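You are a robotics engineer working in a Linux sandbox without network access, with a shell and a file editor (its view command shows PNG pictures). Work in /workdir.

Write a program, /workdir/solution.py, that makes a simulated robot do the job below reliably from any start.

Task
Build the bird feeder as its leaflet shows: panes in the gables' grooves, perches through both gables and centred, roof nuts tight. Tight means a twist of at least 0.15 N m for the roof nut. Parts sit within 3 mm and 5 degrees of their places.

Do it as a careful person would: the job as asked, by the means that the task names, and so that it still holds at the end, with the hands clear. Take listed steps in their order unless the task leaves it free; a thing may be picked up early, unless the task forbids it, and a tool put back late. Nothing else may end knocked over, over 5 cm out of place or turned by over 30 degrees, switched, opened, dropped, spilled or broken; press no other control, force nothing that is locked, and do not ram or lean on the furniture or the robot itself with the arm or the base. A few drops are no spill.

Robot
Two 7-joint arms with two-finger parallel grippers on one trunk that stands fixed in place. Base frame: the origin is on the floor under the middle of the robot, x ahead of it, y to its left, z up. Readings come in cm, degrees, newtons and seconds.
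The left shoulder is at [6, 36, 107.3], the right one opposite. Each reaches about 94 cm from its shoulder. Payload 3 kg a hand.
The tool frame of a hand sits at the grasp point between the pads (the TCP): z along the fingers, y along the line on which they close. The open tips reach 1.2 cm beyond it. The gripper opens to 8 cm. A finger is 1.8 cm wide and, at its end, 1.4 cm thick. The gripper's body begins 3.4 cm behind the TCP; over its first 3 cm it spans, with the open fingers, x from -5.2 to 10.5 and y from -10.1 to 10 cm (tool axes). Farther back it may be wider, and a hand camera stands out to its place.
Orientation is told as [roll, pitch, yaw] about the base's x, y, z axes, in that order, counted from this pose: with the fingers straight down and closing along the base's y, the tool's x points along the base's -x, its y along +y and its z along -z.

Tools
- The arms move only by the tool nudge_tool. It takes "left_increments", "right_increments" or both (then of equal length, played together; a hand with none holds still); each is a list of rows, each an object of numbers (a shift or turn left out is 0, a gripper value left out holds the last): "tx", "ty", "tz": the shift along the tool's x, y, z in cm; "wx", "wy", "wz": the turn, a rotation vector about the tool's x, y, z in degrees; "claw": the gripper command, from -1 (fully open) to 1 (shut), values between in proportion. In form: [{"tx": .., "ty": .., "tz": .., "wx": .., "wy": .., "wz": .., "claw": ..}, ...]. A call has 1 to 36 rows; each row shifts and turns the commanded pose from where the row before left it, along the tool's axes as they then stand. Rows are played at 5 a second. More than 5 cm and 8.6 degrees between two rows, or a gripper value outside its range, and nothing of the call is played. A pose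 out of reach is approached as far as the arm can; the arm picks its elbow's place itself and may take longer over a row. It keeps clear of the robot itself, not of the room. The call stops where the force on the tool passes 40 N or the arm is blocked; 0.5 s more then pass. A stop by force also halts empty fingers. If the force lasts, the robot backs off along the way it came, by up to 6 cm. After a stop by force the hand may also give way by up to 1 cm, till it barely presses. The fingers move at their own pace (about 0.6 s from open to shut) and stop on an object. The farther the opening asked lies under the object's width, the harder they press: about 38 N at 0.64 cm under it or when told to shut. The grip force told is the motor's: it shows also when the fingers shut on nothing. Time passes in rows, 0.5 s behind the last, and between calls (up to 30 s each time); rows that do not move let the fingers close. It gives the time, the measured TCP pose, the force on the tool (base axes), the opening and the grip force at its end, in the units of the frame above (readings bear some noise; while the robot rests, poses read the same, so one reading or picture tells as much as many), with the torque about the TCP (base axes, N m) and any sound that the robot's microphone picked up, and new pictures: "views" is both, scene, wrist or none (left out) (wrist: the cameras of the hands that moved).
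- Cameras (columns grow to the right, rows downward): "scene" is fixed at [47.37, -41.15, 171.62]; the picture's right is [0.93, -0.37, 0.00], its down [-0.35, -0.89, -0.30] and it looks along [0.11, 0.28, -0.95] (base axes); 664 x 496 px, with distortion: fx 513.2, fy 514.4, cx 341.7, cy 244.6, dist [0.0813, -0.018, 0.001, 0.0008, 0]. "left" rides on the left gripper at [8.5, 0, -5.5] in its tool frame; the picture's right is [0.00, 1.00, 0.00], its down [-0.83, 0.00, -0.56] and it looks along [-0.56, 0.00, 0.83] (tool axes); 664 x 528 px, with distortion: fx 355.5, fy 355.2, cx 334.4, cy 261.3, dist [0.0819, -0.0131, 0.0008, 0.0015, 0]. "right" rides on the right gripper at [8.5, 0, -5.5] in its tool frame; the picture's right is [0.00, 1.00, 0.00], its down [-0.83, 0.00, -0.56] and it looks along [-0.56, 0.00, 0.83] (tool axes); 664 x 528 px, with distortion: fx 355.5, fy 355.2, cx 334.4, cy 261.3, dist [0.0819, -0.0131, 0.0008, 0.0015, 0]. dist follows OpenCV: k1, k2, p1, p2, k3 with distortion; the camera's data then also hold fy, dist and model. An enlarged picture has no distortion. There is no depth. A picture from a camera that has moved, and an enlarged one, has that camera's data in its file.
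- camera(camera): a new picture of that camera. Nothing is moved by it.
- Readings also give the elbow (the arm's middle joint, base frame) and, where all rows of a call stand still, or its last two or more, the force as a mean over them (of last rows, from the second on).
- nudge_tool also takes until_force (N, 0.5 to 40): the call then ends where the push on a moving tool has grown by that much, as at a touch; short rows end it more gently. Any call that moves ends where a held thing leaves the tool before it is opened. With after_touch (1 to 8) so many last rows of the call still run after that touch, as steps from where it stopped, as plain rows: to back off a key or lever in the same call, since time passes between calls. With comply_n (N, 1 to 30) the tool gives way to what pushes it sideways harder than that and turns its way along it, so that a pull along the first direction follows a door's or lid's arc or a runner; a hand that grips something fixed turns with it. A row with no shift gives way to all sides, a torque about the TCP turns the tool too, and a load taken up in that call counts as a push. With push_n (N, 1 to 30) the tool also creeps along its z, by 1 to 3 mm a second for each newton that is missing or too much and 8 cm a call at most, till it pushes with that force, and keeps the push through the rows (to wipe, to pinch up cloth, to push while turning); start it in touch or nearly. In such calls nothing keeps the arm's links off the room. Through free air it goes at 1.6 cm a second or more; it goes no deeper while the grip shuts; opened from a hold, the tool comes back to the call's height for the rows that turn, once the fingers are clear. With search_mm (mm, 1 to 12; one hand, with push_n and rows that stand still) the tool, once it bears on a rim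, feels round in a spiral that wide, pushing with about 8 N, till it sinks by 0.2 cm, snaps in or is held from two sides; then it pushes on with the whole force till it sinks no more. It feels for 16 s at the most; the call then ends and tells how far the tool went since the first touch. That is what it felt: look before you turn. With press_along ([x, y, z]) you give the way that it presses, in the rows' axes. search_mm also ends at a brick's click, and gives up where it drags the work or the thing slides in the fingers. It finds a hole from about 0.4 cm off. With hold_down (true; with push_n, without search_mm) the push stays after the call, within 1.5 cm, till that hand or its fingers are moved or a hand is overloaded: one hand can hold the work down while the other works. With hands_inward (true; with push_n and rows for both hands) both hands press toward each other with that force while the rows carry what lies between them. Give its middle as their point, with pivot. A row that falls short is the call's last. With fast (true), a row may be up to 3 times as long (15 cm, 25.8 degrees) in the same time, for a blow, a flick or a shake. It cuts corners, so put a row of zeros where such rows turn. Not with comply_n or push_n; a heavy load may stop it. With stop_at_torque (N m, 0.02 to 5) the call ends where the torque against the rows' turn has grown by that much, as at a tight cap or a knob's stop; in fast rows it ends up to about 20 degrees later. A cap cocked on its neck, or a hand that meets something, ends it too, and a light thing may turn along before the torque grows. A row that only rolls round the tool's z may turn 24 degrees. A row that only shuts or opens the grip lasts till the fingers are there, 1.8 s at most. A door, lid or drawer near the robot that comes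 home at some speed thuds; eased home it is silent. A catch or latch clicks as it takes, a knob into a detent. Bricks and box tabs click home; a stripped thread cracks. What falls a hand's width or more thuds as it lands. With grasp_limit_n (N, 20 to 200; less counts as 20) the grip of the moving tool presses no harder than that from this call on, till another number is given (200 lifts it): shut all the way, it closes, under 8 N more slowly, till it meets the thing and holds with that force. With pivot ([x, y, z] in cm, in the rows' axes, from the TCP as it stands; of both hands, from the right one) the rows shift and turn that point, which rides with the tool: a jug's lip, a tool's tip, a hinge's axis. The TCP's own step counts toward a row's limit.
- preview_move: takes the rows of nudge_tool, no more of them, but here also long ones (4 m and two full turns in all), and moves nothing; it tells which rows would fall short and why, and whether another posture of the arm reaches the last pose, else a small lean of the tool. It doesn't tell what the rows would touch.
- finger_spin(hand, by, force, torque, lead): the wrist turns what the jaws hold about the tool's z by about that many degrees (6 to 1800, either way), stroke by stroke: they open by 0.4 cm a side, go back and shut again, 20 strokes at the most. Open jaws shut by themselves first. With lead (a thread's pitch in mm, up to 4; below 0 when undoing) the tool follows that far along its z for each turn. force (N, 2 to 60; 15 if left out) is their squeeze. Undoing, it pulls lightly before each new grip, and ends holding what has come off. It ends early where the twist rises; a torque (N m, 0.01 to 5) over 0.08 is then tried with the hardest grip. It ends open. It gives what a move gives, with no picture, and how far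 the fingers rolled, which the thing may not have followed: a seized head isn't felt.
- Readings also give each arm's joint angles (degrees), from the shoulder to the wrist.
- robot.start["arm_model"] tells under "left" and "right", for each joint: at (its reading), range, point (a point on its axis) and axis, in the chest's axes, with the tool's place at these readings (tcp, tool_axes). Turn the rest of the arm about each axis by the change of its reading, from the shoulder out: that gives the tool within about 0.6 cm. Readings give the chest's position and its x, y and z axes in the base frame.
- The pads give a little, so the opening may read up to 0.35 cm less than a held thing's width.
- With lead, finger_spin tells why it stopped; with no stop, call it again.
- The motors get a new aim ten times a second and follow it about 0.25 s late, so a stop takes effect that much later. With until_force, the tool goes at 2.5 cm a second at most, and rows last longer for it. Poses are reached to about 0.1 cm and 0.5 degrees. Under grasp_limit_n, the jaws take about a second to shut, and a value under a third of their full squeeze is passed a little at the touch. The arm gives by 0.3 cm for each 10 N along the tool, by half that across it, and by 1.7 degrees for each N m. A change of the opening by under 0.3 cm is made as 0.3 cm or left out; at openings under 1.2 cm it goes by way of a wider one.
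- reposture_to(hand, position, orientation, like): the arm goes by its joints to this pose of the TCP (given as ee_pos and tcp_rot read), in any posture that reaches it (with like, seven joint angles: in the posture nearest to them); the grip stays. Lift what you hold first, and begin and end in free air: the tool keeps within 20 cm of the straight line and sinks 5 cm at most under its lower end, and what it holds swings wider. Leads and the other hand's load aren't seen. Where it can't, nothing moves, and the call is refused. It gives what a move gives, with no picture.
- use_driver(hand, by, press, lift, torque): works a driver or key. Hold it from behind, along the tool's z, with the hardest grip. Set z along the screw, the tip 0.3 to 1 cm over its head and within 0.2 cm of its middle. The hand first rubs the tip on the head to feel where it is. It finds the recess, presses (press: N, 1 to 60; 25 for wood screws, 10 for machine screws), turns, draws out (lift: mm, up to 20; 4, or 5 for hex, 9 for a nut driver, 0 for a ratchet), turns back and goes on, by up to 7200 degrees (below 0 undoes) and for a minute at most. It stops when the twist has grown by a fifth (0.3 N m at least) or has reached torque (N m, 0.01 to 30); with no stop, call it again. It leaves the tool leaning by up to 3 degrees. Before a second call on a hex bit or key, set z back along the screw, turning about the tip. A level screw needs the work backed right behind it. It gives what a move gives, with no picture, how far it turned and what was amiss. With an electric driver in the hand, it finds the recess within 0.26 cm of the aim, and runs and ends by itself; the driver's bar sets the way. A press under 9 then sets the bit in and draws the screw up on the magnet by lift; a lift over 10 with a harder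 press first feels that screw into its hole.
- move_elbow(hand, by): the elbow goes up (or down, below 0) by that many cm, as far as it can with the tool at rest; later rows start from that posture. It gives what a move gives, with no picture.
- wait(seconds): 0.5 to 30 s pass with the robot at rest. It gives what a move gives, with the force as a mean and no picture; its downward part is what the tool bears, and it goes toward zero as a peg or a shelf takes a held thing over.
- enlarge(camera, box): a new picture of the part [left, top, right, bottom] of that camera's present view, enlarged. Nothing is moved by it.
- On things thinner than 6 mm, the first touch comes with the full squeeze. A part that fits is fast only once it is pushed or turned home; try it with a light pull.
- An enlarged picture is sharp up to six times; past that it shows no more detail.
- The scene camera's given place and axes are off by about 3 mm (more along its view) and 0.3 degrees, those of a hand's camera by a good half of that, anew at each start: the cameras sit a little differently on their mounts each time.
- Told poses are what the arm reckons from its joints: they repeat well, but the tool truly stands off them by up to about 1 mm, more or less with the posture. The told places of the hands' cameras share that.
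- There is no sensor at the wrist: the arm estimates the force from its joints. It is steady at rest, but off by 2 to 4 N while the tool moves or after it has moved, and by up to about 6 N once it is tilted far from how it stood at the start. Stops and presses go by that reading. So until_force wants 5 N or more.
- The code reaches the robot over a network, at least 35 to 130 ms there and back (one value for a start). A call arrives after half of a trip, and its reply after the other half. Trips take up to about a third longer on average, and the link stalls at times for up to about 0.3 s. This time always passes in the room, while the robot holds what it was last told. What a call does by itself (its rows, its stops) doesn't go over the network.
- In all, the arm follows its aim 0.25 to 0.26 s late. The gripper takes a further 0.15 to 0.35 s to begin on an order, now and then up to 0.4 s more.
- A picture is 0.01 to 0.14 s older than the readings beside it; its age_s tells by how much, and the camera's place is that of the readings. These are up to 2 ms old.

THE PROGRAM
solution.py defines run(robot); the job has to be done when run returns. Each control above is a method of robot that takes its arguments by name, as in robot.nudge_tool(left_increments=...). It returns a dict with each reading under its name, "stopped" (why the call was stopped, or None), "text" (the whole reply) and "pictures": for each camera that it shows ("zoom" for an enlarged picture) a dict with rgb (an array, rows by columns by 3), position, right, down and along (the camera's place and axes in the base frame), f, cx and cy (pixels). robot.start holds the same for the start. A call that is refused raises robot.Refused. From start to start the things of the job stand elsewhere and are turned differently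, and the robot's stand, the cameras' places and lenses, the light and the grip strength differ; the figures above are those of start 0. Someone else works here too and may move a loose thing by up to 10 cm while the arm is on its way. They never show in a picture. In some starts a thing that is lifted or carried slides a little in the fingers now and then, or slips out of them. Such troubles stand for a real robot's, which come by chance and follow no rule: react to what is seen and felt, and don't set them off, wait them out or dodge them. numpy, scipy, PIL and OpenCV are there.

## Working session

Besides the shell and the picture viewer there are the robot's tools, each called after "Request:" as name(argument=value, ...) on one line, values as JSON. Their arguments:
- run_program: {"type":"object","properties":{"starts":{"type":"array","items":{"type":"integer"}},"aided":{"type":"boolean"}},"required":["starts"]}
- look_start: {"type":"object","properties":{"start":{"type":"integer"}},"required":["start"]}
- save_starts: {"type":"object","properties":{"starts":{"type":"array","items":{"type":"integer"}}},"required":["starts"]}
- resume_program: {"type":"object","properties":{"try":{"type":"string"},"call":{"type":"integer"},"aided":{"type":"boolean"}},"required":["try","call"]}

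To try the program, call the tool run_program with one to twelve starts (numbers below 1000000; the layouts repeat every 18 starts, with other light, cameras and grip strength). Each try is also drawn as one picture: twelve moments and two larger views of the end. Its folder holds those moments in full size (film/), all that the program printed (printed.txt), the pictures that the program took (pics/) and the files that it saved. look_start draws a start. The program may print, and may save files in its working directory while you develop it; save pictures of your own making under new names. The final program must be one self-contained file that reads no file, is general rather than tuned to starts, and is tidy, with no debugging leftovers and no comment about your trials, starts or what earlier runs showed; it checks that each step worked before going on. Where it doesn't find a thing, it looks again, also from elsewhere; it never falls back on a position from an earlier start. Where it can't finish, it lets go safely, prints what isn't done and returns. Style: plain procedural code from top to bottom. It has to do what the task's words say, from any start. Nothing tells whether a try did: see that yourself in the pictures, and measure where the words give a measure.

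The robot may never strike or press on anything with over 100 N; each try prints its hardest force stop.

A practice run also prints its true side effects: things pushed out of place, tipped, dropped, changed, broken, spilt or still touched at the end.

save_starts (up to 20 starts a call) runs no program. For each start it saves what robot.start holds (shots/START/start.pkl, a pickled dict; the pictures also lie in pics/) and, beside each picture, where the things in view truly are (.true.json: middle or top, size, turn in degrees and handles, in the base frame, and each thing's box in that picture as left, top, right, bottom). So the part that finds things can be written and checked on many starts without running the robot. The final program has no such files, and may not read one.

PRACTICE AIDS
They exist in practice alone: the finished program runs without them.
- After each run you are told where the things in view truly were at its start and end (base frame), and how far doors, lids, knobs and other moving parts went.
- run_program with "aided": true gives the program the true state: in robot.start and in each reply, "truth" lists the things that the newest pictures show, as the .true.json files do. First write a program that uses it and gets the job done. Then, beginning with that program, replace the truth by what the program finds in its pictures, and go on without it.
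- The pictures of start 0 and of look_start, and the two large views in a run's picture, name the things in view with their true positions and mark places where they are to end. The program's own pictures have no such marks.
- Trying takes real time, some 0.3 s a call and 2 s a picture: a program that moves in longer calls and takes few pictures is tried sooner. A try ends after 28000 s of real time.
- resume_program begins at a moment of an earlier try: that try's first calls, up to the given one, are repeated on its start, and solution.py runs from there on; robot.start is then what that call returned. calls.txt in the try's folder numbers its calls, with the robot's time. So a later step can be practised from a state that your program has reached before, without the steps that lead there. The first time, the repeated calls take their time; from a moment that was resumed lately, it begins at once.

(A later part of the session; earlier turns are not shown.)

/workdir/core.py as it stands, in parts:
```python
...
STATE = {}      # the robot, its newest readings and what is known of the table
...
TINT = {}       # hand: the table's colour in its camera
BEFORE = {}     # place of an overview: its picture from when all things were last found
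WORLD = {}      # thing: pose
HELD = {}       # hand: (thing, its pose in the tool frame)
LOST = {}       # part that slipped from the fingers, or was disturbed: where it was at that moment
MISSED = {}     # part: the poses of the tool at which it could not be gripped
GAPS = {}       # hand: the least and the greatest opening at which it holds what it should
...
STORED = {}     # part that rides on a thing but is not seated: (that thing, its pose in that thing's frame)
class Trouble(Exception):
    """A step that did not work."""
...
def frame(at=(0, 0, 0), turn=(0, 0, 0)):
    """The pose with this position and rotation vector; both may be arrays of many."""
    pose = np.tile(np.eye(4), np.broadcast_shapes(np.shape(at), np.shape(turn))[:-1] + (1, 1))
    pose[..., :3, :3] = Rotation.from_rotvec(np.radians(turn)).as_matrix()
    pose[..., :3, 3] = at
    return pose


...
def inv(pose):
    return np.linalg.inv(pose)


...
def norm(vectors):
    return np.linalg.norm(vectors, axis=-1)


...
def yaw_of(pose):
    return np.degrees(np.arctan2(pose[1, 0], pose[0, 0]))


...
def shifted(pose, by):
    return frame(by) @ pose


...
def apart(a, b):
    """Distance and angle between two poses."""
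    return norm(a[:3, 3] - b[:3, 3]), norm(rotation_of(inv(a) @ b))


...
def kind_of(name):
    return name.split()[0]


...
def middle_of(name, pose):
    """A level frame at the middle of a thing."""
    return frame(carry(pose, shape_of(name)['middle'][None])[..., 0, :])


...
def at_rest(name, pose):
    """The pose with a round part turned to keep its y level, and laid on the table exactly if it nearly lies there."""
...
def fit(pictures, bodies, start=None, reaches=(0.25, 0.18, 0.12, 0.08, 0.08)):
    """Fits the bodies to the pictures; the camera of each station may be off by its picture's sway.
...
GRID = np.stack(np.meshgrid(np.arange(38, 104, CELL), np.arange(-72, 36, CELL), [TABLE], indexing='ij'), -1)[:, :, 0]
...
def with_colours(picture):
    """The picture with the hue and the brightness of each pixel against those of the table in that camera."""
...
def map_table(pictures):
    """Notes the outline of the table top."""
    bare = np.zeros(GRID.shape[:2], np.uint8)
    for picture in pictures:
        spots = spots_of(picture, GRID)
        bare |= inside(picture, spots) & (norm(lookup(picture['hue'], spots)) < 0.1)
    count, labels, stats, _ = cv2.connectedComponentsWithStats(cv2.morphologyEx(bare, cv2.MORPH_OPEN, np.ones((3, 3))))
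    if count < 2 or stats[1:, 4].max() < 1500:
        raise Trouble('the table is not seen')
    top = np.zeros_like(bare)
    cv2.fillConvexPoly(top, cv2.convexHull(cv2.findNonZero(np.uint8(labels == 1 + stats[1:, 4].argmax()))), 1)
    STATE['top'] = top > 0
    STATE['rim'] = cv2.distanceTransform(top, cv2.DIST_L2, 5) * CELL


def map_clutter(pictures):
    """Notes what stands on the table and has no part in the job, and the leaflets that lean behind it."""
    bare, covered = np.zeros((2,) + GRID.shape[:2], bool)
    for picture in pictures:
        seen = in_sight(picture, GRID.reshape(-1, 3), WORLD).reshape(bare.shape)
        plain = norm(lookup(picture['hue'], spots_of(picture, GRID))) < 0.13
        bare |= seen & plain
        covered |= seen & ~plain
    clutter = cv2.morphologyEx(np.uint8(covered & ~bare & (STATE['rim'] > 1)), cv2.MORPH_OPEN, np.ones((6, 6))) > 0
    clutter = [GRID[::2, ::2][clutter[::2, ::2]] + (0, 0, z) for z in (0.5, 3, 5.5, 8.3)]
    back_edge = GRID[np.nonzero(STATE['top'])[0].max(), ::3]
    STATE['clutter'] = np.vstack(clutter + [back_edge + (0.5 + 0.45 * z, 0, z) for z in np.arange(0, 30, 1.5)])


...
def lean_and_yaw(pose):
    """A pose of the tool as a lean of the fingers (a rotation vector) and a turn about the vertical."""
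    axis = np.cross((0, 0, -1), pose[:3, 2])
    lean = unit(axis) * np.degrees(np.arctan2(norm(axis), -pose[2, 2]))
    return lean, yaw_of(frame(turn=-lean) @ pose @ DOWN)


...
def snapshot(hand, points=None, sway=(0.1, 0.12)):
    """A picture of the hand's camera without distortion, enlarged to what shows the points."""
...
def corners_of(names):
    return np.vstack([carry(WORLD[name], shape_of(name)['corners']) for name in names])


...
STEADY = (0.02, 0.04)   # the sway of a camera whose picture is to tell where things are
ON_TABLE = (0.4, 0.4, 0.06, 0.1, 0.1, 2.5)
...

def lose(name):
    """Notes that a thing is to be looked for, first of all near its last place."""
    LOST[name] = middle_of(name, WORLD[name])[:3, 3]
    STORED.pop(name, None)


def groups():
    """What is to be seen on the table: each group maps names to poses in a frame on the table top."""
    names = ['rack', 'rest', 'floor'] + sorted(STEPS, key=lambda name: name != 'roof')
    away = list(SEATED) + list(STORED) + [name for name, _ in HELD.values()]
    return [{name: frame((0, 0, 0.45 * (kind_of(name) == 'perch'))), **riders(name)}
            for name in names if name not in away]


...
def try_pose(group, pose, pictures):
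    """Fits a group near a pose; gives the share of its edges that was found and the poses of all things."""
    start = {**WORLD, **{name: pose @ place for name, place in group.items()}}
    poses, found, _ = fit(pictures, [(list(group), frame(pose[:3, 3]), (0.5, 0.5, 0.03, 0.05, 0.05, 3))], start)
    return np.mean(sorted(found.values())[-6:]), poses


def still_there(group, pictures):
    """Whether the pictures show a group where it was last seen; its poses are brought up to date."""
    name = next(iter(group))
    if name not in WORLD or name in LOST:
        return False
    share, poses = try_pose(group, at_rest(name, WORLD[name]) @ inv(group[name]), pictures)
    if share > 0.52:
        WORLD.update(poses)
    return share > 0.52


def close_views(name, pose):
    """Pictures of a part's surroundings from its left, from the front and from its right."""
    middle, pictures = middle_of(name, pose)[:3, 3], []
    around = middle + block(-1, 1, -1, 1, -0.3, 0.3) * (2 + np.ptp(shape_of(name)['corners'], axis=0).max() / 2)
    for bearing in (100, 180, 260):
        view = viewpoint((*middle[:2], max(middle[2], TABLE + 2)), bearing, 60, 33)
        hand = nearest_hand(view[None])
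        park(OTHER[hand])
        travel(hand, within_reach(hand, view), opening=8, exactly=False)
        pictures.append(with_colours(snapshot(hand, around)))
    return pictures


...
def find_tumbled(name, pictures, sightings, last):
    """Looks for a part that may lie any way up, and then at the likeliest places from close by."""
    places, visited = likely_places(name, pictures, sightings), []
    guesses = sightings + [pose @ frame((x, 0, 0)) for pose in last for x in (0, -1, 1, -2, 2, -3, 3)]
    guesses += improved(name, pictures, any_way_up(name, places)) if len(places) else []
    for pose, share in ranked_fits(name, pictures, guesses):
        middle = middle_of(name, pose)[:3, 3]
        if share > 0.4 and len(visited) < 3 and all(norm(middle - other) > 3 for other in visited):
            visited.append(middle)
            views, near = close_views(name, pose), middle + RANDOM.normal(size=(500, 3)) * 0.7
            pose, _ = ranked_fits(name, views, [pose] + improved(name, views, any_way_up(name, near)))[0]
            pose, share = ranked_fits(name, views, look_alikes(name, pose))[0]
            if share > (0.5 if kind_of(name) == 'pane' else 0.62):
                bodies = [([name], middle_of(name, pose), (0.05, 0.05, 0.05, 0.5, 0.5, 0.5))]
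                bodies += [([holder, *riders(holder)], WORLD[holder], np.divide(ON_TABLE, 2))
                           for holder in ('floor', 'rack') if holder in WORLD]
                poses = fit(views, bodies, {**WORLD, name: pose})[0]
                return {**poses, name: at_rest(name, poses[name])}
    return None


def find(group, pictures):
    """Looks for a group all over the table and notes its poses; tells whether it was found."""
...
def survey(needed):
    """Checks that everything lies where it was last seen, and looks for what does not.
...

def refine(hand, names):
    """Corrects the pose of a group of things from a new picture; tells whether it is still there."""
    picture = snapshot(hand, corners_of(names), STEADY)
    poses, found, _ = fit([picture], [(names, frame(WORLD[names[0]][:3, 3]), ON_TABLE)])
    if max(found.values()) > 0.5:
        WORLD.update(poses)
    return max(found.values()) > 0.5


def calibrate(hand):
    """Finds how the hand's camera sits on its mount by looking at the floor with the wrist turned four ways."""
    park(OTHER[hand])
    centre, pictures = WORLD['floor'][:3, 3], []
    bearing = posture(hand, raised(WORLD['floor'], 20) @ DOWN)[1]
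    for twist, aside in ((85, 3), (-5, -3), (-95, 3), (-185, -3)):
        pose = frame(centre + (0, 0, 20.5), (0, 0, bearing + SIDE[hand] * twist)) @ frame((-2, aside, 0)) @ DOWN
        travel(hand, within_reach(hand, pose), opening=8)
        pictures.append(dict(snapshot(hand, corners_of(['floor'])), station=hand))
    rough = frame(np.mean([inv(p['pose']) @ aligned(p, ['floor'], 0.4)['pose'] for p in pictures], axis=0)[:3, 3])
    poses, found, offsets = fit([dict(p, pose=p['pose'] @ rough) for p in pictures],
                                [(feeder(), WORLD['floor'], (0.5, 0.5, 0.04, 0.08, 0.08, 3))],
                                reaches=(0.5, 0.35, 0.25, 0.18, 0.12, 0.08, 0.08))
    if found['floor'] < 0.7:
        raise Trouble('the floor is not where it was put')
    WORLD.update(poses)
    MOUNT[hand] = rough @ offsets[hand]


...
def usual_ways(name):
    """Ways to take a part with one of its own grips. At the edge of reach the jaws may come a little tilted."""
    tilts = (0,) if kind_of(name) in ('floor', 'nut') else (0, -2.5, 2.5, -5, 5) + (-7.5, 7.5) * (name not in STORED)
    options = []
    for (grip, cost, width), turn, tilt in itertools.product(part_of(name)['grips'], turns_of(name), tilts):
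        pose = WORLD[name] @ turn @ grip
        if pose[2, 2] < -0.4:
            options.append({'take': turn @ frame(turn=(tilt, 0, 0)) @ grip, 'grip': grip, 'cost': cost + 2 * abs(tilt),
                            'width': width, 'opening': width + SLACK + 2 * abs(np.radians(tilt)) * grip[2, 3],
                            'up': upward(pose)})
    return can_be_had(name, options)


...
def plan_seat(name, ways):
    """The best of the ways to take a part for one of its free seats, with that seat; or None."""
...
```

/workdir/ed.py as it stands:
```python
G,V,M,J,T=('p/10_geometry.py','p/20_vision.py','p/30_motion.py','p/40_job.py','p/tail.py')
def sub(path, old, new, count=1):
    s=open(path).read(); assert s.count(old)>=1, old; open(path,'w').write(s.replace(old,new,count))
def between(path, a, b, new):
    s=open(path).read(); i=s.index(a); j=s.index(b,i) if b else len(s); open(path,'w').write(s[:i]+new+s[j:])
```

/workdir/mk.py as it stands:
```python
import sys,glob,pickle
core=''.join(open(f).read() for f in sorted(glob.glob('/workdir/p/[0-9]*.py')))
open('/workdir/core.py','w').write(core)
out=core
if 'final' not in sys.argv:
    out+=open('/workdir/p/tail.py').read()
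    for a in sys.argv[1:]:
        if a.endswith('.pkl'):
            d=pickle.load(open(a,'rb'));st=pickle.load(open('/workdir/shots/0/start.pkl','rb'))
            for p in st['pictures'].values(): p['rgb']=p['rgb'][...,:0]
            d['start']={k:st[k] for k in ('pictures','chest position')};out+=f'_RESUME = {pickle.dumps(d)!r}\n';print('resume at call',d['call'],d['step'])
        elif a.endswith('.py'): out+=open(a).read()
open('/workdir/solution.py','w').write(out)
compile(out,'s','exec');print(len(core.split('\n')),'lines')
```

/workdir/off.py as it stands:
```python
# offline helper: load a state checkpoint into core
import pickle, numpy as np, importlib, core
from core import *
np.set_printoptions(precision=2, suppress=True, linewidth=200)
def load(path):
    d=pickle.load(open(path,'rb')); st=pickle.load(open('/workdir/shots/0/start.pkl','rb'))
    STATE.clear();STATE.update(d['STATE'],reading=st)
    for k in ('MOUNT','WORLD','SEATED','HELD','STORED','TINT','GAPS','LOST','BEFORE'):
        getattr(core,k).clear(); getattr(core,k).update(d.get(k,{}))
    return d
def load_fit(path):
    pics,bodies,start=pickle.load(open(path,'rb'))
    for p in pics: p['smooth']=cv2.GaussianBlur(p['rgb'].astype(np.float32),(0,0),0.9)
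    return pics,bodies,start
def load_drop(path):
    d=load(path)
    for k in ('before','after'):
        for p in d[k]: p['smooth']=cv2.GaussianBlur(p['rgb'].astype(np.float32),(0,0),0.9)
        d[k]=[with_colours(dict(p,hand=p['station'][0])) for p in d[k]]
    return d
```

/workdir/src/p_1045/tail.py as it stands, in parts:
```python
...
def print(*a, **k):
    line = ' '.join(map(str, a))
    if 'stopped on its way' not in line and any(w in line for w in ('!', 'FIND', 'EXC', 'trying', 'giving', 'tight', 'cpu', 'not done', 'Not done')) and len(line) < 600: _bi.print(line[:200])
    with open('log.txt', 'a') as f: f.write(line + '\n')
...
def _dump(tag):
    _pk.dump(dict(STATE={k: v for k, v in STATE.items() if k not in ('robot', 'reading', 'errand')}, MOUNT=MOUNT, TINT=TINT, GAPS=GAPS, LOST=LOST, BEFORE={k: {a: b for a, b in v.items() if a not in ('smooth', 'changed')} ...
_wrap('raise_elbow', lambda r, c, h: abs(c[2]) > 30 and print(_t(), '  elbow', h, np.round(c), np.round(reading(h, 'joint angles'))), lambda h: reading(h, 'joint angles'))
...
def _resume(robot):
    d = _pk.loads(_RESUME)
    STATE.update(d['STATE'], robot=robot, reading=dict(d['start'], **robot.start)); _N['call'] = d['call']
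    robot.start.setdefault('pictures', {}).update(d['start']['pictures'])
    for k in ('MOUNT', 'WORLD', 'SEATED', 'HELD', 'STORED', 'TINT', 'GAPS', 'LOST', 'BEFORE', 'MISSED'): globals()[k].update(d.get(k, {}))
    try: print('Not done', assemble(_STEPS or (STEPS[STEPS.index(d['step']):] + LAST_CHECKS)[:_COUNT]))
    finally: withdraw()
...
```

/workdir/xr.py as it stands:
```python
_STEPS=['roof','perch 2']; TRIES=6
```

```bash
cd /workdir && cat > e.py <<'E'
from ed import *
sub(G,"LOST = {}       #","SHARES = {}     # thing: the share of its edges that the last overview showed\nLOST = {}       #")
between(J,'def still_there','def close_views','''def still_there(group, pictures):
    """Whether the pictures show a group where it was last seen, and about as well; its poses are brought up to date."""
    name = next(iter(group))
    if name not in WORLD or name in LOST:
        return False
    needed = max(SHARES.get(name, 0) - 0.2, 0.52)
    SHARES[name], poses = try_pose(group, at_rest(name, WORLD[name]) @ inv(group[name]), pictures)
    if SHARES[name] > needed:
        WORLD.update(poses)
    return SHARES[name] > needed


''')
between(J,'def refine','def calibrate(','''def refine(hand, names):
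    """Corrects the pose of a group of things from a new picture; tells whether it is still there."""
    picture = snapshot(hand, corners_of(names), STEADY)
    poses, found, _ = fit([picture], [(names, frame(WORLD[names[0]][:3, 3]), ON_TABLE)])
    there = max(found.values()) > (0.5 if kind_of(names[0]) == 'pane' else 0.68)
    if there:
        WORLD.update(poses)
    return there


''')
sub(J,'''        lose(name)
        raise Trouble(f'the {kind_of(name)} is not where it was')
    goal = WORLD[name] @ choice['take']
''','''        thought = WORLD[name]
        if name in STORED:      # it may have been moved with its holder
            SHARES[STORED[name][0]] = 1
            survey([name])
        if apart(thought, WORLD[name])[0] < 0.6:
            lose(name)
        raise Trouble(f'the {kind_of(name)} is not where it was')
    goal = WORLD[name] @ choice['take']
''')
sub(J,"(0, -2.5, 2.5, -5, 5) + (-7.5, 7.5) * (name not in STORED)","np.arange(-10, 10.1, 2.5)")
sub(J,'''        if share > 0.4 and len(visited) < 3 and all(norm(middle - other) > 3 for other in visited):
''','''        new = middle[0] < STATE['back'] - 1.5 and all(norm(middle - other) > 3 for other in visited)
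        if new and share > 0.4 and len(visited) < 3:
''')
sub(J,'''            if share > (0.5 if kind_of(name) == 'pane' else 0.62):
''','''            if share > (0.5 if kind_of(name) == 'pane' else 0.62) and middle_of(name, pose)[0, 3] < STATE['back']:
''')
sub(V,'''    STATE['top'] = top > 0
''','''    STATE['top'] = top > 0
    STATE['back'] = GRID[top > 0, 0].max()
''')
sub(V,'''    back_edge = GRID[np.nonzero(STATE['top'])[0].max(), ::3]
''','''    back_edge = GRID[GRID[..., 0] == STATE['back']][::3]
''')
sub(T,"TINT=TINT, GAPS=GAPS,","TINT=TINT, SHARES=SHARES, GAPS=GAPS,")
sub(T,"'BEFORE', 'MISSED'): globals()[k].update(d.get(k, {}))","'BEFORE', 'MISSED', 'SHARES'): globals()[k].update(d.get(k, {}))\n    STATE.setdefault('back', GRID[STATE['top'], 0].max())")
E
python e.py && python mk.py && cat > t34.py <<'E'
from off import *
import time
d=load('runs/050_start106/state_gable2.pkl')
t=time.time();w=usual_ways('gable 2');print(time.time()-t,[(round(x['cost'],1)) for x in w])
for dx in (0.1,0.5,1,1.5,2,3):
    W=WORLD['gable 2']
    WORLD['gable 2']=shifted(W,(dx,0,0)); WORLD['rack']=shifted(WORLD['rack'],(dx,0,0))
    w=usual_ways('gable 2');c=plan_seat('gable 2',w);print(dx,len(w),c and (c['cost'],lean_and_yaw(WORLD['gable 2']@c['take'])))
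    WORLD['gable 2']=W; WORLD['rack']=shifted(WORLD['rack'],(-dx,0,0))
print(GRID[STATE['top'],0].max())
d=load('runs/050_start106/state_pane1.pkl')
pics,g,W,last,S=pickle.load(open('runs/050_start106/find222_pane1.pkl','rb'))
for p in pics: p['smooth']=cv2.GaussianBlur(p['rgb'].astype(np.float32),(0,0),0.9)
pics=[with_colours(p) for p in pics]
BEFORE[1]=1
g=groups()[0];print(list(g),WORLD['rack'][:3,3],yaw_of(WORLD['rack']))
SHARES['rack']=.9
print(still_there(g,pics),SHARES,find(g,pics),WORLD['rack'][:3,3],yaw_of(WORLD['rack']),still_there(g,pics),SHARES)
E
python t34.py
```

```text
2159 lines
0.13764619827270508 [np.float64(28.1), np.float64(28.5), np.float64(29.1), np.float64(29.5), np.float64(30.4), np.float64(31.4), np.float64(31.7), np.float64(34.9)]
0.1 6 (np.float64(30.423616673847736), (array([ 28.61, -11.42,   0.  ]), np.float64(-97.04569226958817)))
0.5 4 (np.float64(33.54444015669713), (array([ 28.32, -13.67,   0.  ]), np.float64(-96.37170087721226)))
1 2 (np.float64(35.58076602015557), (array([ 28.32, -13.67,   0.  ]), np.float64(-96.37170087721226)))
1.5 2 (np.float64(39.743228150149186), (array([ 38.35, -14.51,   0.  ]), np.float64(-95.41216827158225)))
2 0 None
3 0 None
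96.0
['rack', 'pane 1', 'pane 2'] [74.83  3.14 74.  ] -9.068272716274619
False {'rack': np.float64(0.7409766816840601)} True [78.17  1.67 74.  ] -2.3734690679915658 True {'rack': np.float64(0.7409766816840601)}
```

```bash
cd /workdir && echo "_STEPS=['pane 1','pane 2']; TRIES=6" > xr.py && python mk.py runs/050_start106/state_pane1.pkl xr.py
```

```text
resume at call 202 pane 1
2159 lines
```

Request:
resume_program(try="050_start106", call=202)

```text
start 106: the program ran to its end; ended at 670 s after 49 calls; force stops 0; side effects: none; picture: runs/051_start106/film.png
truly, at the start (base frame, cm): feeder floor middle [84.1, -20.6, 82.3], turned -113.0 degrees; gable middle [80.9, 2.2, 80.6], turned -9.0 degrees; seed fence middle [62.4, 5.1, 76.2], turned -99.0 degrees; window pane middle [71.0, 3.7, 78.1], turned -99.0 degrees; perch middle [62.1, -47.2, 75.6], turned -85.0 degrees; gable middle [86.8, 1.3, 80.6], turned -9.0 degrees; seed fence middle [66.6, 4.4, 76.2], turned -99.0 degrees; window pane middle [75.5, 3.0, 78.1], turned -99.0 degrees; perch middle [66.3, -46.8, 75.6], turned -85.0 degrees; seed ramp middle [73.5, -44.1, 75.0], turned -68.0 degrees; roof middle [86.9, -42.1, 76.6], turned -90.0 degrees; hanger bar middle [63.0, -22.9, 76.0], turned -112.0 degrees; roof nut middle [72.5, -21.8, 74.9], turned -14.0 degrees; roof nut middle [71.8, -30.0, 74.9], turned -81.0 degrees; dowel rest middle [64.2, -47.0, 74.8], turned -85.0 degrees; board rack middle [74.6, 3.2, 75.5], turned -99.0 degrees
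truly, at the end (base frame, cm): feeder floor middle [68.0, -11.9, 82.3], turned 180.0 degrees; gable middle [74.8, -11.8, 80.8], turned 0.0 degrees; seed fence middle [68.0, -7.3, 76.4], turned 180.0 degrees; window pane middle [68.1, -9.3, 81.9], turned 180.0 degrees; perch middle [62.1, -47.2, 75.6], turned -85.0 degrees; gable middle [61.2, -11.8, 80.8], turned 180.0 degrees; seed fence middle [68.0, -16.5, 76.4], turned 180.0 degrees; window pane middle [68.1, -14.4, 81.9], turned 0.0 degrees; perch middle [66.3, -46.8, 75.6], turned -85.0 degrees; seed ramp middle [68.1, -11.9, 77.0], turned 0.0 degrees; roof middle [86.9, -42.1, 76.6], turned -90.0 degrees; hanger bar middle [64.0, -27.8, 76.0], turned -90.0 degrees; roof nut middle [78.1, -28.1, 74.9], turned -24.0 degrees; roof nut middle [71.8, -30.0, 74.9], turned -81.0 degrees; dowel rest middle [64.2, -47.0, 74.8], turned -85.0 degrees; apricot jam jar middle [68.5, -63.0, 77.3], turned -86.0 degrees
[534s c206] FIND rack [74.83  3.14] -> (array([78.18,  1.67]), -2)
Not done []
cpu 30 end [670s c251]
```

```bash
cd /workdir && python mk.py && cp -r p src/p_1100
```

```text
2159 lines
```

Request:
run_program(starts=[111,112,113,114,115,116,124])

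```text
start 111: the program ran to its end; ended at 1759 s after 787 calls; force stops 0; side effects: none; picture: runs/052_start111/film.png
truly, at the start (base frame, cm): feeder floor middle [69.8, -17.2, 82.3], turned -102.0 degrees; gable middle [71.5, 5.9, 80.6], turned 7.0 degrees; seed fence middle [53.0, 3.5, 76.2], turned -83.0 degrees; window pane middle [61.6, 4.6, 78.1], turned -83.0 degrees; perch middle [53.1, -37.1, 75.6], turned -97.0 degrees; gable middle [77.5, 6.6, 80.6], turned 7.0 degrees; seed fence middle [57.1, 4.0, 76.2], turned -83.0 degrees; window pane middle [66.2, 5.2, 78.1], turned -83.0 degrees; perch middle [57.3, -37.6, 75.6], turned -97.0 degrees; seed ramp middle [63.1, -35.4, 75.0], turned -85.0 degrees; roof middle [75.7, -39.5, 76.6], turned -94.0 degrees; hanger bar middle [55.4, -18.5, 76.0], turned -149.0 degrees; roof nut middle [82.1, -15.8, 74.9], turned 50.0 degrees; roof nut middle [57.1, -10.0, 74.9], turned -70.0 degrees; dowel rest middle [55.2, -37.3, 74.8], turned -97.0 degrees; board rack middle [65.2, 5.1, 75.5], turned -83.0 degrees
truly, at the end (base frame, cm): feeder floor middle [58.0, -15.0, 82.3], turned 152.0 degrees; gable middle [64.0, -18.2, 80.8], turned -28.0 degrees; seed fence middle [55.9, -19.1, 76.4], turned 152.0 degrees; window pane middle [56.8, -17.3, 81.9], turned 152.0 degrees; perch middle [55.0, -20.7, 77.7], turned 152.0 degrees; gable middle [52.0, -11.9, 80.8], turned 152.0 degrees; seed fence middle [60.2, -11.0, 76.4], turned 152.0 degrees; window pane middle [59.3, -12.8, 81.9], turned 152.0 degrees; perch middle [61.0, -9.4, 77.7], turned -28.0 degrees; seed ramp middle [58.0, -15.1, 77.0], turned -28.0 degrees; roof middle [58.0, -15.0, 86.1], turned -27.0 degrees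; hanger bar middle [58.0, -15.0, 90.8], turned 153.0 degrees; roof nut middle [54.1, -12.9, 90.5], turned 41.0 degrees; roof nut middle [61.9, -17.1, 90.5], turned -172.0 degrees; apricot jam jar middle [58.5, -58.0, 77.3], turned -86.0 degrees; strawberry jam jar middle [58.5, -66.7, 77.3], turned -96.0 degrees
[1321s c565]   tight .-----D14 31.8
[1577s c722]   tight .------.----D6 31.8
[1628s c747]   tight .--D6 31.8
the perch is 2 mm and 0 degrees off its place; trying again
cpu 236 end [1759s c787]

start 112: the program ran to its end; ended at 1707 s after 780 calls; force stops 0; side effects: none; picture: runs/052_start112/film.png
truly, at the start (base frame, cm): feeder floor middle [77.3, -13.2, 82.3], turned -140.0 degrees; gable middle [78.5, 7.2, 80.6], turned -4.0 degrees; seed fence middle [59.8, 8.4, 76.2], turned -94.0 degrees; window pane middle [68.5, 7.9, 78.1], turned -94.0 degrees; perch middle [57.6, -33.7, 75.6], turned -91.0 degrees; gable middle [84.5, 6.9, 80.6], turned -4.0 degrees; seed fence middle [64.0, 8.1, 76.2], turned -94.0 degrees; window pane middle [73.1, 7.6, 78.1], turned -94.0 degrees; perch middle [61.8, -33.9, 75.6], turned -91.0 degrees; seed ramp middle [67.7, -34.2, 75.0], turned -90.0 degrees; roof middle [80.9, -37.7, 76.6], turned -89.0 degrees; hanger bar middle [56.9, -13.4, 76.0], turned -88.0 degrees; roof nut middle [61.6, -7.7, 74.9], turned 1.0 degrees; roof nut middle [61.5, -14.9, 74.9], turned -47.0 degrees; dowel rest middle [59.7, -33.8, 74.8], turned -91.0 degrees; board rack middle [72.2, 7.6, 75.5], turned -94.0 degrees
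truly, at the end (base frame, cm): feeder floor middle [63.3, -10.1, 82.3], turned 159.0 degrees; gable middle [69.7, -12.5, 80.8], turned -21.0 degrees; seed fence middle [61.7, -14.4, 76.4], turned 159.0 degrees; window pane middle [62.4, -12.5, 81.9], turned 159.0 degrees; perch middle [61.1, -16.1, 77.7], turned 159.0 degrees; gable middle [57.0, -7.7, 80.8], turned 159.0 degrees; seed fence middle [65.0, -5.8, 76.4], turned 159.0 degrees; window pane middle [64.3, -7.6, 81.9], turned 159.0 degrees; perch middle [65.6, -4.1, 77.7], turned -21.0 degrees; seed ramp middle [63.4, -10.1, 77.0], turned -21.0 degrees; roof middle [63.3, -10.1, 86.1], turned -20.0 degrees; hanger bar middle [63.3, -10.1, 90.8], turned 160.0 degrees; roof nut middle [59.2, -8.5, 90.5], turned -123.0 degrees; roof nut middle [67.4, -11.7, 90.5], turned -43.0 degrees; apricot jam jar middle [63.5, -58.0, 77.3], turned -86.0 degrees; strawberry jam jar middle [63.5, -66.7, 77.3], turned -96.0 degrees
[1314s c565]   tight .----D6 24.7
[1576s c723]   tight .------.----D8 24.8
[1635s c757]   tight T-.---D5 24.8
cpu 214 end [1707s c780]

start 113: the program ran to its end; ended at 1912 s after 853 calls; force stops 0; side effects: none; picture: runs/052_start113/film.png
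truly, at the start (base frame, cm): feeder floor middle [66.8, -11.3, 82.3], turned 61.0 degrees; gable middle [75.7, 10.5, 80.6], turned -5.0 degrees; seed fence middle [57.0, 12.2, 76.2], turned -95.0 degrees; window pane middle [65.7, 11.4, 78.1], turned -95.0 degrees; perch middle [53.8, -33.0, 75.6], turned -90.0 degrees; gable middle [81.6, 9.9, 80.6], turned -5.0 degrees; seed fence middle [61.2, 11.8, 76.2], turned -95.0 degrees; window pane middle [70.3, 10.9, 78.1], turned -95.0 degrees; perch middle [58.0, -33.0, 75.6], turned -90.0 degrees; seed ramp middle [62.6, -36.1, 75.0], turned -91.0 degrees; roof middle [75.4, -34.7, 76.6], turned -86.0 degrees; hanger bar middle [51.1, -13.7, 76.0], turned -85.0 degrees; roof nut middle [49.5, -29.1, 74.9], turned -10.0 degrees; roof nut middle [80.2, -12.0, 74.9], turned -81.0 degrees; dowel rest middle [55.9, -33.0, 74.8], turned -90.0 degrees; apricot jam jar middle [58.5, -53.0, 77.3], turned -86.0 degrees
truly, at the end (base frame, cm): feeder floor middle [63.2, -9.6, 82.3], turned -21.0 degrees; gable middle [69.5, -12.1, 80.8], turned -21.0 degrees; seed fence middle [61.5, -13.9, 76.4], turned 159.0 degrees; window pane middle [62.2, -12.0, 81.9], turned 159.0 degrees; perch middle [60.9, -15.6, 77.7], turned 159.0 degrees; gable middle [56.8, -7.1, 80.8], turned 158.0 degrees; seed fence middle [64.9, -5.3, 76.4], turned 159.0 degrees; window pane middle [64.1, -7.2, 81.9], turned 159.0 degrees; perch middle [65.5, -3.6, 77.7], turned -22.0 degrees; seed ramp middle [63.2, -9.6, 77.0], turned -22.0 degrees; roof middle [63.2, -9.6, 86.1], turned -21.0 degrees; hanger bar middle [63.2, -9.6, 90.8], turned -21.0 degrees; roof nut middle [67.3, -11.2, 90.5], turned -58.0 degrees; roof nut middle [59.1, -8.0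, 90.5], turned -78.0 degrees; apricot jam jar middle [58.5, -53.0, 77.3], turned -86.0 degrees; strawberry jam jar middle [58.5, -61.7, 77.3], turned -96.0 degrees
[322s c113]   ! stopped in row 19 (left hand): the held thing left the tool; t ['heard: thud'] ([61.61, -6.97, 95.69], 0.0, 'fence 1')
[364s c128] FIND fence 1 [57.08 12.18] -> (array([58.37, -5.55]), -179)
[1254s c485]   ! stopped in row 9 (right hand): the held thing left the tool; t ['heard: thud'] ([82.16, -18.9, 95.69], 0.0, 'nut 1')
[1293s c500] FIND nut 1 [ 82.07 -18.91] -> (array([ 81.97, -18.96]), 3)
[1526s c635]   tight .------D8 32.8
[1794s c808]   tight .------T-T-T-T- 32.8
[1841s c831]   tight T-D8 32.8
cpu 294 end [1912s c853]

start 114: the program ran to its end; ended at 1776 s after 824 calls; force stops 0; side effects: none; picture: runs/052_start114/film.png
truly, at the start (base frame, cm): feeder floor middle [72.7, -13.3, 82.3], turned -89.0 degrees; gable middle [73.1, 7.1, 80.6], turned -11.0 degrees; seed fence middle [54.7, 10.5, 76.2], turned -101.0 degrees; window pane middle [63.2, 8.9, 78.1], turned -101.0 degrees; perch middle [51.1, -35.7, 75.6], turned -88.0 degrees; gable middle [79.0, 6.0, 80.6], turned -11.0 degrees; seed fence middle [58.8, 9.8, 76.2], turned -101.0 degrees; window pane middle [67.8, 8.1, 78.1], turned -101.0 degrees; perch middle [55.3, -35.6, 75.6], turned -88.0 degrees; seed ramp middle [62.9, -40.4, 75.0], turned -85.0 degrees; roof middle [75.4, -41.7, 76.6], turned -87.0 degrees; hanger bar middle [53.0, -16.7, 76.0], turned -107.0 degrees; roof nut middle [82.7, -14.9, 74.9], turned 91.0 degrees; roof nut middle [71.7, -26.0, 74.9], turned 24.0 degrees; board rack middle [66.8, 8.3, 75.5], turned -101.0 degrees; dowel rest middle [53.2, -35.6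, 74.8], turned -88.0 degrees
truly, at the end (base frame, cm): feeder floor middle [57.9, -14.0, 82.3], turned -34.0 degrees; gable middle [63.5, -17.8, 80.8], turned -34.0 degrees; seed fence middle [60.4, -10.2, 76.4], turned 146.0 degrees; window pane middle [56.5, -16.1, 81.9], turned 146.0 degrees; perch middle [54.3, -19.3, 77.7], turned 146.0 degrees; gable middle [52.3, -10.2, 80.8], turned 146.0 degrees; seed fence middle [55.4, -17.8, 76.4], turned 146.0 degrees; window pane middle [59.4, -11.9, 81.9], turned 146.0 degrees; perch middle [61.5, -8.7, 77.7], turned -34.0 degrees; seed ramp middle [57.9, -14.1, 77.0], turned -34.0 degrees; roof middle [57.9, -14.1, 86.1], turned -34.0 degrees; hanger bar middle [57.9, -14.1, 90.8], turned -34.0 degrees; roof nut middle [61.5, -16.4, 90.5], turned -11.0 degrees; roof nut middle [54.2, -11.5, 90.5], turned -22.0 degrees; apricot jam jar middle [58.5, -58.0, 77.3], turned -86.0 degrees; strawberry jam jar middle [58.5, -66.7, 77.3], turned -96.0 degrees
[1322s c596]   tight .------.---D11 41.7
[1541s c735]   tight .------D16 41.7
[1592s c764]   tight T-TD4 41.7
the perch is 2 mm and 0 degrees off its place; trying again
the perch is 2 mm and 0 degrees off its place; trying again
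cpu 245 end [1776s c824]

start 115: the program ran to its end; ended at 1607 s after 761 calls; force stops 0; side effects: none; picture: runs/052_start115/film.png
truly, at the start (base frame, cm): feeder floor middle [70.8, -14.4, 82.3], turned -29.0 degrees; gable middle [74.7, 5.3, 80.6], turned -3.0 degrees; seed fence middle [56.1, 6.3, 76.2], turned -93.0 degrees; window pane middle [64.8, 5.8, 78.1], turned -93.0 degrees; perch middle [53.9, -37.8, 75.6], turned -90.0 degrees; gable middle [80.7, 5.0, 80.6], turned -3.0 degrees; seed fence middle [60.3, 6.1, 76.2], turned -93.0 degrees; window pane middle [69.3, 5.6, 78.1], turned -93.0 degrees; perch middle [58.1, -37.8, 75.6], turned -90.0 degrees; seed ramp middle [63.8, -35.6, 75.0], turned -91.0 degrees; roof middle [76.8, -39.2, 76.6], turned -91.0 degrees; hanger bar middle [53.8, -19.3, 76.0], turned -108.0 degrees; roof nut middle [64.7, 16.1, 74.9], turned -31.0 degrees; roof nut middle [49.6, -34.8, 74.9], turned -21.0 degrees; dowel rest middle [56.0, -37.8, 74.8], turned -90.0 degrees; board rack middle [68.4, 5.6, 75.5], turned -93.0 degrees
truly, at the end (base frame, cm): feeder floor middle [58.4, -13.6, 82.3], turned -29.0 degrees; gable middle [64.4, -16.9, 80.8], turned -29.0 degrees; seed fence middle [56.2, -17.6, 76.4], turned 151.0 degrees; window pane middle [57.1, -15.9, 81.9], turned 151.0 degrees; perch middle [61.5, -8.0, 77.7], turned -29.0 degrees; gable middle [52.5, -10.3, 80.8], turned 151.0 degrees; seed fence middle [60.7, -9.6, 76.4], turned 151.0 degrees; window pane middle [59.7, -11.4, 81.9], turned 151.0 degrees; perch middle [55.4, -19.3, 77.7], turned -29.0 degrees; seed ramp middle [58.5, -13.7, 77.0], turned -29.0 degrees; roof middle [58.5, -13.6, 86.1], turned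 -29.0 degrees; hanger bar middle [58.5, -13.6, 90.8], turned -29.0 degrees; roof nut middle [62.3, -15.7, 90.5], turned -140.0 degrees; roof nut middle [54.6, -11.5, 90.5], turned -70.0 degrees; apricot jam jar middle [58.5, -58.0, 77.3], turned -86.0 degrees; strawberry jam jar middle [58.5, -66.7, 77.3], turned -96.0 degrees
[1232s c544]   tight T-.------TD4 42.8
[1474s c700]   tight .------T-TD7 42.8
[1533s c738]   tight T-T-T-D13 42.8
cpu 215 end [1607s c761]

start 116: the program ran to its end; ended at 1646 s after 764 calls; force stops 0; side effects: none; picture: runs/052_start116/film.png
truly, at the start (base frame, cm): feeder floor middle [72.9, -8.3, 82.3], turned 91.0 degrees; gable middle [73.5, 10.9, 80.6], turned 1.0 degrees; seed fence middle [54.8, 10.4, 76.2], turned -89.0 degrees; window pane middle [63.5, 10.7, 78.1], turned -89.0 degrees; perch middle [51.9, -40.4, 75.6], turned -93.0 degrees; gable middle [79.5, 11.1, 80.6], turned 1.0 degrees; seed fence middle [59.0, 10.5, 76.2], turned -89.0 degrees; window pane middle [68.1, 10.8, 78.1], turned -89.0 degrees; perch middle [56.1, -40.6, 75.6], turned -93.0 degrees; seed ramp middle [64.0, -37.0, 75.0], turned -90.0 degrees; roof middle [74.9, -39.2, 76.6], turned -89.0 degrees; hanger bar middle [55.7, -19.5, 76.0], turned 64.0 degrees; roof nut middle [62.8, -4.1, 74.9], turned -151.0 degrees; roof nut middle [78.1, -22.7, 74.9], turned 28.0 degrees; board rack middle [67.1, 10.8, 75.5], turned -89.0 degrees; dowel rest middle [54.0, -40.5, 74.8], turned -93.0 degrees
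truly, at the end (base frame, cm): feeder floor middle [58.4, -13.3, 82.3], turned 150.0 degrees; gable middle [64.3, -16.7, 80.8], turned -30.0 degrees; seed fence middle [56.1, -17.2, 76.4], turned 150.0 degrees; window pane middle [57.2, -15.5, 81.9], turned 150.0 degrees; perch middle [55.3, -18.9, 77.7], turned -30.0 degrees; gable middle [52.6, -9.9, 80.8], turned 150.0 degrees; seed fence middle [60.7, -9.2, 76.4], turned 150.0 degrees; window pane middle [59.7, -11.0, 81.9], turned 150.0 degrees; perch middle [61.7, -7.7, 77.7], turned -30.0 degrees; seed ramp middle [58.4, -13.2, 77.0], turned -30.0 degrees; roof middle [58.5, -13.3, 86.1], turned -29.0 degrees; hanger bar middle [58.5, -13.3, 90.8], turned -29.0 degrees; roof nut middle [54.6, -11.1, 90.5], turned 143.0 degrees; roof nut middle [62.3, -15.4, 90.5], turned -96.0 degrees; apricot jam jar middle [58.5, -58.0, 77.3], turned -86.0 degrees; strawberry jam jar middle [58.5, -66.7, 77.3], turned -96.0 degrees
[1297s c577]   tight .------T-.---D11 21.9
[1528s c719]   tight .-----D9 21.9
[1573s c741]   tight .-D7 21.9
cpu 231 end [1646s c764]

start 124: the program ran to its end; ended at 1574 s after 545 calls; force stops 0; side effects: none; picture: runs/052_start124/film.png
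truly, at the start (base frame, cm): feeder floor middle [84.1, -20.6, 82.3], turned -113.0 degrees; gable middle [80.9, 2.2, 80.6], turned -9.0 degrees; seed fence middle [62.4, 5.1, 76.2], turned -99.0 degrees; window pane middle [71.0, 3.7, 78.1], turned -99.0 degrees; perch middle [62.1, -47.2, 75.6], turned -85.0 degrees; gable middle [86.8, 1.3, 80.6], turned -9.0 degrees; seed fence middle [66.6, 4.4, 76.2], turned -99.0 degrees; window pane middle [75.5, 3.0, 78.1], turned -99.0 degrees; perch middle [66.3, -46.8, 75.6], turned -85.0 degrees; seed ramp middle [73.5, -44.1, 75.0], turned -68.0 degrees; roof middle [86.9, -42.1, 76.6], turned -90.0 degrees; hanger bar middle [63.0, -22.9, 76.0], turned -112.0 degrees; roof nut middle [72.5, -21.8, 74.9], turned -14.0 degrees; roof nut middle [71.8, -30.0, 74.9], turned -81.0 degrees; board rack middle [74.6, 3.2, 75.5], turned -99.0 degrees; dowel rest middle [64.2, -47.0, 74.8], turned -85.0 degrees
truly, at the end (base frame, cm): feeder floor middle [68.0, -10.8, 82.3], turned 173.0 degrees; gable middle [81.2, 2.1, 80.6], turned -9.0 degrees; seed fence middle [67.5, -15.4, 76.4], turned 173.0 degrees; window pane middle [70.7, 3.8, 78.1], turned -99.0 degrees; perch middle [62.1, -47.2, 75.6], turned -85.0 degrees; gable middle [86.4, 1.3, 80.6], turned -9.0 degrees; seed fence middle [75.7, 12.0, 79.5], turned -12.0 degrees; window pane middle [75.2, 3.0, 78.1], turned -99.0 degrees; perch middle [66.3, -46.8, 75.6], turned -85.0 degrees; seed ramp middle [68.1, -10.8, 77.0], turned -7.0 degrees; roof middle [86.9, -42.1, 76.6], turned -90.0 degrees; hanger bar middle [63.0, -27.0, 76.0], turned -90.0 degrees; roof nut middle [81.0, -24.0, 74.9], turned -17.0 degrees; roof nut middle [71.8, -30.0, 74.9],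 turned -81.0 degrees; dowel rest middle [64.2, -47.0, 74.8], turned -85.0 degrees; apricot jam jar middle [68.5, -63.0, 77.3], turned -86.0 degrees
the fence does not stand where it was put; trying again
[443s c163] FIND fence 2 [ 74.   -53.64] -> (array([ 73.87, -50.31]), 44)
the fence does not stand where it was put; trying again
[541s c200] FIND fence 2 [74.36 12.  ] -> (array([74.3, 11.9]), -163)
the fence does not stand where it was put; trying again
[646s c237] FIND fence 2 [ 74.   -55.64] -> (array([ 73.85, -55.63]), -162)
the fence does not stand where it was put; trying again
[754s c274] FIND fence 2 [76.36 12.  ] -> (array([80.25,  8.35]), -99)
the fence does not stand where it was put; trying again
[850s c306] FIND fence 2 [ 74.   -43.64] -> (array([ 73.97, -40.4 ]), 43)
the fence does not stand where it was put; trying again
[971s c345] FIND fence 2 [74.36 12.  ] -> (array([74.41, 11.9 ]), 118)
the fence does not stand where it was put; trying again
[1076s c380] FIND fence 2 [ 74.   -53.64] -> (array([ 73.99, -50.45]), 20)
the fence does not stand where it was put; trying again
[1177s c417] FIND fence 2 [74.36 12.  ] -> (array([77.67, 12.05]), -50)
the fence does not stand where it was put; trying again
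[1277s c450] FIND fence 2 [ 74.   -52.36] -> (array([ 73.95, -52.44]), 37)
the fence does not stand where it was put; trying again
[1377s c484] FIND fence 2 [74.36 12.  ] -> (array([74.07, 12.  ]), 170)
the fence does not stand where it was put; trying again
[1497s c521] FIND fence 2 [ 74.   -36.36] -> (array([ 74.05, -36.34]), 54)
Not done: fence 2, gable 1, gable 2, pane 1, pane 2, perch 1, perch 2, roof, bar, nut 1, nut 2, nut 1, perch 1, perch 2
cpu 337 end [1574s c545]
```

```bash
cd /workdir; grep -n -A60 "== fence 2" runs/052_start124/log.txt | cut -c1-260 | head -80
```

```text
62:[318s c120] == fence 2
63-[326s c122]   elbow left [ 71.  26. -59.  84.  25.  94.  12.] [25. 16.  1. 85.  5. 89. 25.]
64-[332s c125]   elbow right [-33.   5.  34. 101.  -2.  87.   2.] [ -1.   4.   1. 101.  -0.  87.   0.]
65-[332s c126]   other ways fence 2 17 14.6s
66-[332s c126] take fence 2 left cost 6.7 grip [-0.    0.    3.24] lean/yaw [-1. -8. -0.] -99.0 stretch/q7 [ 57.6 -66.5]
67-[358s c129]   fit18 fence 2 q0.99 d[-0.09 -0.06 -0.  ] [-0.01  0.   -0.1 ] sway 0.00/0.00
68-[367s c134]   took fence 2 gap 0.53 19.9
69-[367s c134]   next grip right False [-4.6   0.    1.64] [1. 0. 0.] cost 2.8
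70-[367s c134]   meeting [68.    1.84 85.52] [(array([-45.,  -0.,  -0.]), -90, array([  58.,  -20., -119.])), (array([45., -0.,  0.]), 90, array([  59.,   23., -114.]))]
71-[375s c138]   best019 fence 2 share 0.98 [67.99  2.69 86.46] z [0.01 0.71 0.71] y [-1.    0.    0.01] low 7.47 others [0.98 0.98 0.98]
72-[375s c138]   held off [0.36 0.33] gap 0.53
73-the fence does not stand where it was put; trying again
74-[415s c152]   elbow left [-101.  -34.  108.   84.   34.   97.    7.] [24. 16.  2. 86.  5. 89. 25.]
75-[421s c155]   elbow right [ 31.   4. -32. 102.   2.  86.  -2.] [ 14.   4. -14. 102.   1.  86.  -1.]
76-[421s c156]   cand fence 2 [(0.69, array([ 76.5, -52. ])), (0.58, array([ 75., -51.])), (0.69, array([ 75.5, -55. ])), (0.22, array([60. ,  5.5]))]
77-[421s c156]   best020 fence 2 share 0.94 [ 73.95 -51.99  79.52] z [-0.02  1.   -0.  ] y [-1.   -0.02  0.  ] low 0.01 others [0.94 0.94 0.85 0.95 0.83 0.78 0.6  0.57 0.54 0.51 0.42 0.46]
78-[443s c163]   best021 fence 2 share 0.90 [ 73.87 -51.96  79.54] z [ 0.01  1.   -0.  ] y [-1.    0.01  0.  ] low 0.04 others [0.9  0.91 0.9 ]
79-[443s c163]   best022 fence 2 share 0.90 [ 73.86 -51.95  79.55] z [-0.01 -1.    0.  ] y [-1.    0.01  0.  ] low 0.05 others [0.9  0.9  0.89]
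80-[443s c163] FIND fence 2 [ 74.   -53.64] -> (array([ 73.87, -50.31]), 44)
81-[443s c163]   other ways fence 2 24 1.0s
82-[443s c163] take fence 2 right cost 5.0 grip [0.  0.  0.9] lean/yaw [-60.   1.   0.] 90.0 stretch/q7 [ 63.  -44.4]
83-[455s c165]   fit23 fence 2 q0.73 d[0.05 0.11 0.01] [-0.    0.    0.29] sway 0.00/0.00
84-[467s c172]   took fence 2 gap 0.57 20.4
85-[467s c172]   next grip left False [-4.6   0.    1.64] [1. 0. 0.] cost 3.9
86-[467s c172]   meeting [68.    2.18 92.28] [(array([60., -0.,  0.]), 90, array([  59.,   23., -126.])), (array([-60.,  -0.,  -0.]), 90, array([ 57., -14.,  52.]))]
87-[482s c177]   best024 fence 2 share 0.94 [67.86  3.03 90.77] z [ 0.    0.48 -0.88] y [-1.  0. -0.] low 12.74 others [0.45 0.   0.41]
88-[482s c177]   held off [0.06 1.04] gap 0.57
89-the fence does not stand where it was put; trying again
90-[520s c192]   elbow right [-29.   4.  30. 102.  -2.  86.   2.] [ -1.   4.   1. 102.  -0.  86.   0.]
91-[520s c193]   cand fence 2 [(0.92, array([78.5, 12.5])), (0.83, array([80. , 12.5])), (0.83, array([77. , 12.5])), (0.74, array([81.5, 13. ]))]
92-[520s c193]   best025 fence 2 share 0.95 [75.95 11.94 79.54] z [1.   0.01 0.  ] y [-0.01  1.   -0.  ] low 0.04 others [0.94 0.96 0.95 0.9  0.89 0.86 0.94 0.75 0.61 0.59 0.59 0.58 0.55]
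93-[541s c200]   best026 fence 2 share 0.88 [75.91 11.92 79.51] z [-1.   -0.01  0.  ] y [ 0.01 -1.   -0.  ] low 0.01 others [0.88 0.87 0.87]
94-[541s c200]   best027 fence 2 share 0.88 [75.92 11.92 79.5 ] z [ 1.    0.01 -0.  ] y [ 0.01 -1.   -0.  ] low 0.00 others [0.88 0.89 0.88]
95-[541s c200] FIND fence 2 [74.36 12.  ] -> (array([74.3, 11.9]), -163)
96-[541s c200]   other ways fence 2 28 1.1s
97-[541s c200] take fence 2 left cost 6.1 grip [0.   0.   1.64] lean/yaw [-60.  -1.  -0.] 90.0 stretch/q7 [64.9 49.4]
98-[555s c202]   fit28 fence 2 q1.00 d[-0.03  0.08  0.01] [ 0.04 -0.   -0.03] sway 0.00/0.01
99-[568s c209]   took fence 2 gap 3.15 20.1
100-[568s c209]   next grip right False [-4.6   0.    1.64] [1. 0. 0.] cost 3.9
101-[568s c209]   meeting [78.58 -0.   92.01] [(array([-60.,   9.,   0.]), -81, array([ 68., -16., -98.])), (array([60.,  9.,  0.]), 171, array([  68.,   12., -188.]))]
102-[584s c214]   best029 fence 2 share 0.97 [77.02  0.   92.38] z [-0.96  0.    0.28] y [-0.25 -0.5  -0.83] low 15.05 others [0.64 0.64 0.62]
103-[584s c214]   held off [0.05 1.03] gap 3.15
104-the fence does not stand where it was put; trying again
105-[624s c229]   elbow right [ 49.   6. -52. 101.   4.  87.  -4.] [  3.   4.  -3. 101.   0.  87.  -0.]
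106-[624s c230]   cand fence 2 [(0.68, array([ 76., -54.])), (0.69, array([ 77., -55.])), (0.59, array([ 75., -53.])), (0.75, array([ 77. , -58.5]))]
107-[624s c230]   best030 fence 2 share 0.87 [ 73.89 -53.98  79.58] z [ 0.02  1.   -0.  ] y [-1.    0.02  0.  ] low 0.07 others [0.85 0.79 0.85 0.73 0.69 0.68 0.63 0.57 0.52 0.52 0.5  0.39 0.4 ]
108-[646s c237]   best031 fence 2 share 0.87 [ 73.86 -53.99  79.55] z [-0.  1. -0.] y [-1. -0.  0.] low 0.05 others [0.87 0.87 0.87]
109-[646s c237]   best032 fence 2 share 0.87 [ 73.85 -53.99  79.54] z [-0.  1. -0.] y [-1. -0.  0.] low 0.04 others [0.86 0.87 0.87]
110-[646s c237] FIND fence 2 [ 74.   -55.64] -> (array([ 73.85, -55.63]), -162)
111-[646s c237]   other ways fence 2 24 0.9s
112-[646s c237] take fence 2 right cost 5.0 grip [0.  0.  2.4] lean/yaw [-60.  -0.  -0.] 90.0 stretch/q7 [ 62.8 -44.7]
113-[658s c239]   fit33 fence 2 q0.73 d[0.09 0.14 0.01] [-0.    0.   -0.05] sway 0.00/0.00
114-[670s c246]   took fence 2 gap 0.57 20.1
115-[670s c246]   next grip left False [4.6  0.   1.64] [-1.  0. -0.] cost 3.9
116-[670s c246]   meeting [71.   -5.18 96.65] [(array([60., -0.,  0.]), 90, array([  59.,   13., -120.])), (array([-60.,  -0.,  -0.]), 90, array([ 61., -21.,  65.]))]
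117-[683s c250]   best034 fence 2 share 1.00 [70.86 -5.96 97.88] z [-0.   -0.49  0.87] y [-1.  0. -0.] low 19.83 others [0.72 0.55 0.44]
118-[683s c250]   held off [0.11 0.54] gap 0.57
119-the fence does not stand where it was put; trying again
120-[731s c266]   elbow right [-44.   6.  46. 101.  -4.  87.   3.] [ -2.   4.   2. 101.  -0.  87.  -0.]
121-[731s c267]   cand fence 2 [(0.8, array([78.5,  6.5])), (0.68, array([79.,  5.])), (0.56, array([78.5,  3.5])), (0.68, array([79.,  8.]))]
122-[731s c267]   best035 fence 2 share 0.80 [78.71  8.68 74.69] z [-0.99  0.16 -0.03] y [ 0.03  0.01 -1.  ] low 0.29 others [0.76 0.67 0.57 0.57 0.53 0.48 0.32 0.36 0.33 0.25 0.16 0.16 0.14]
```

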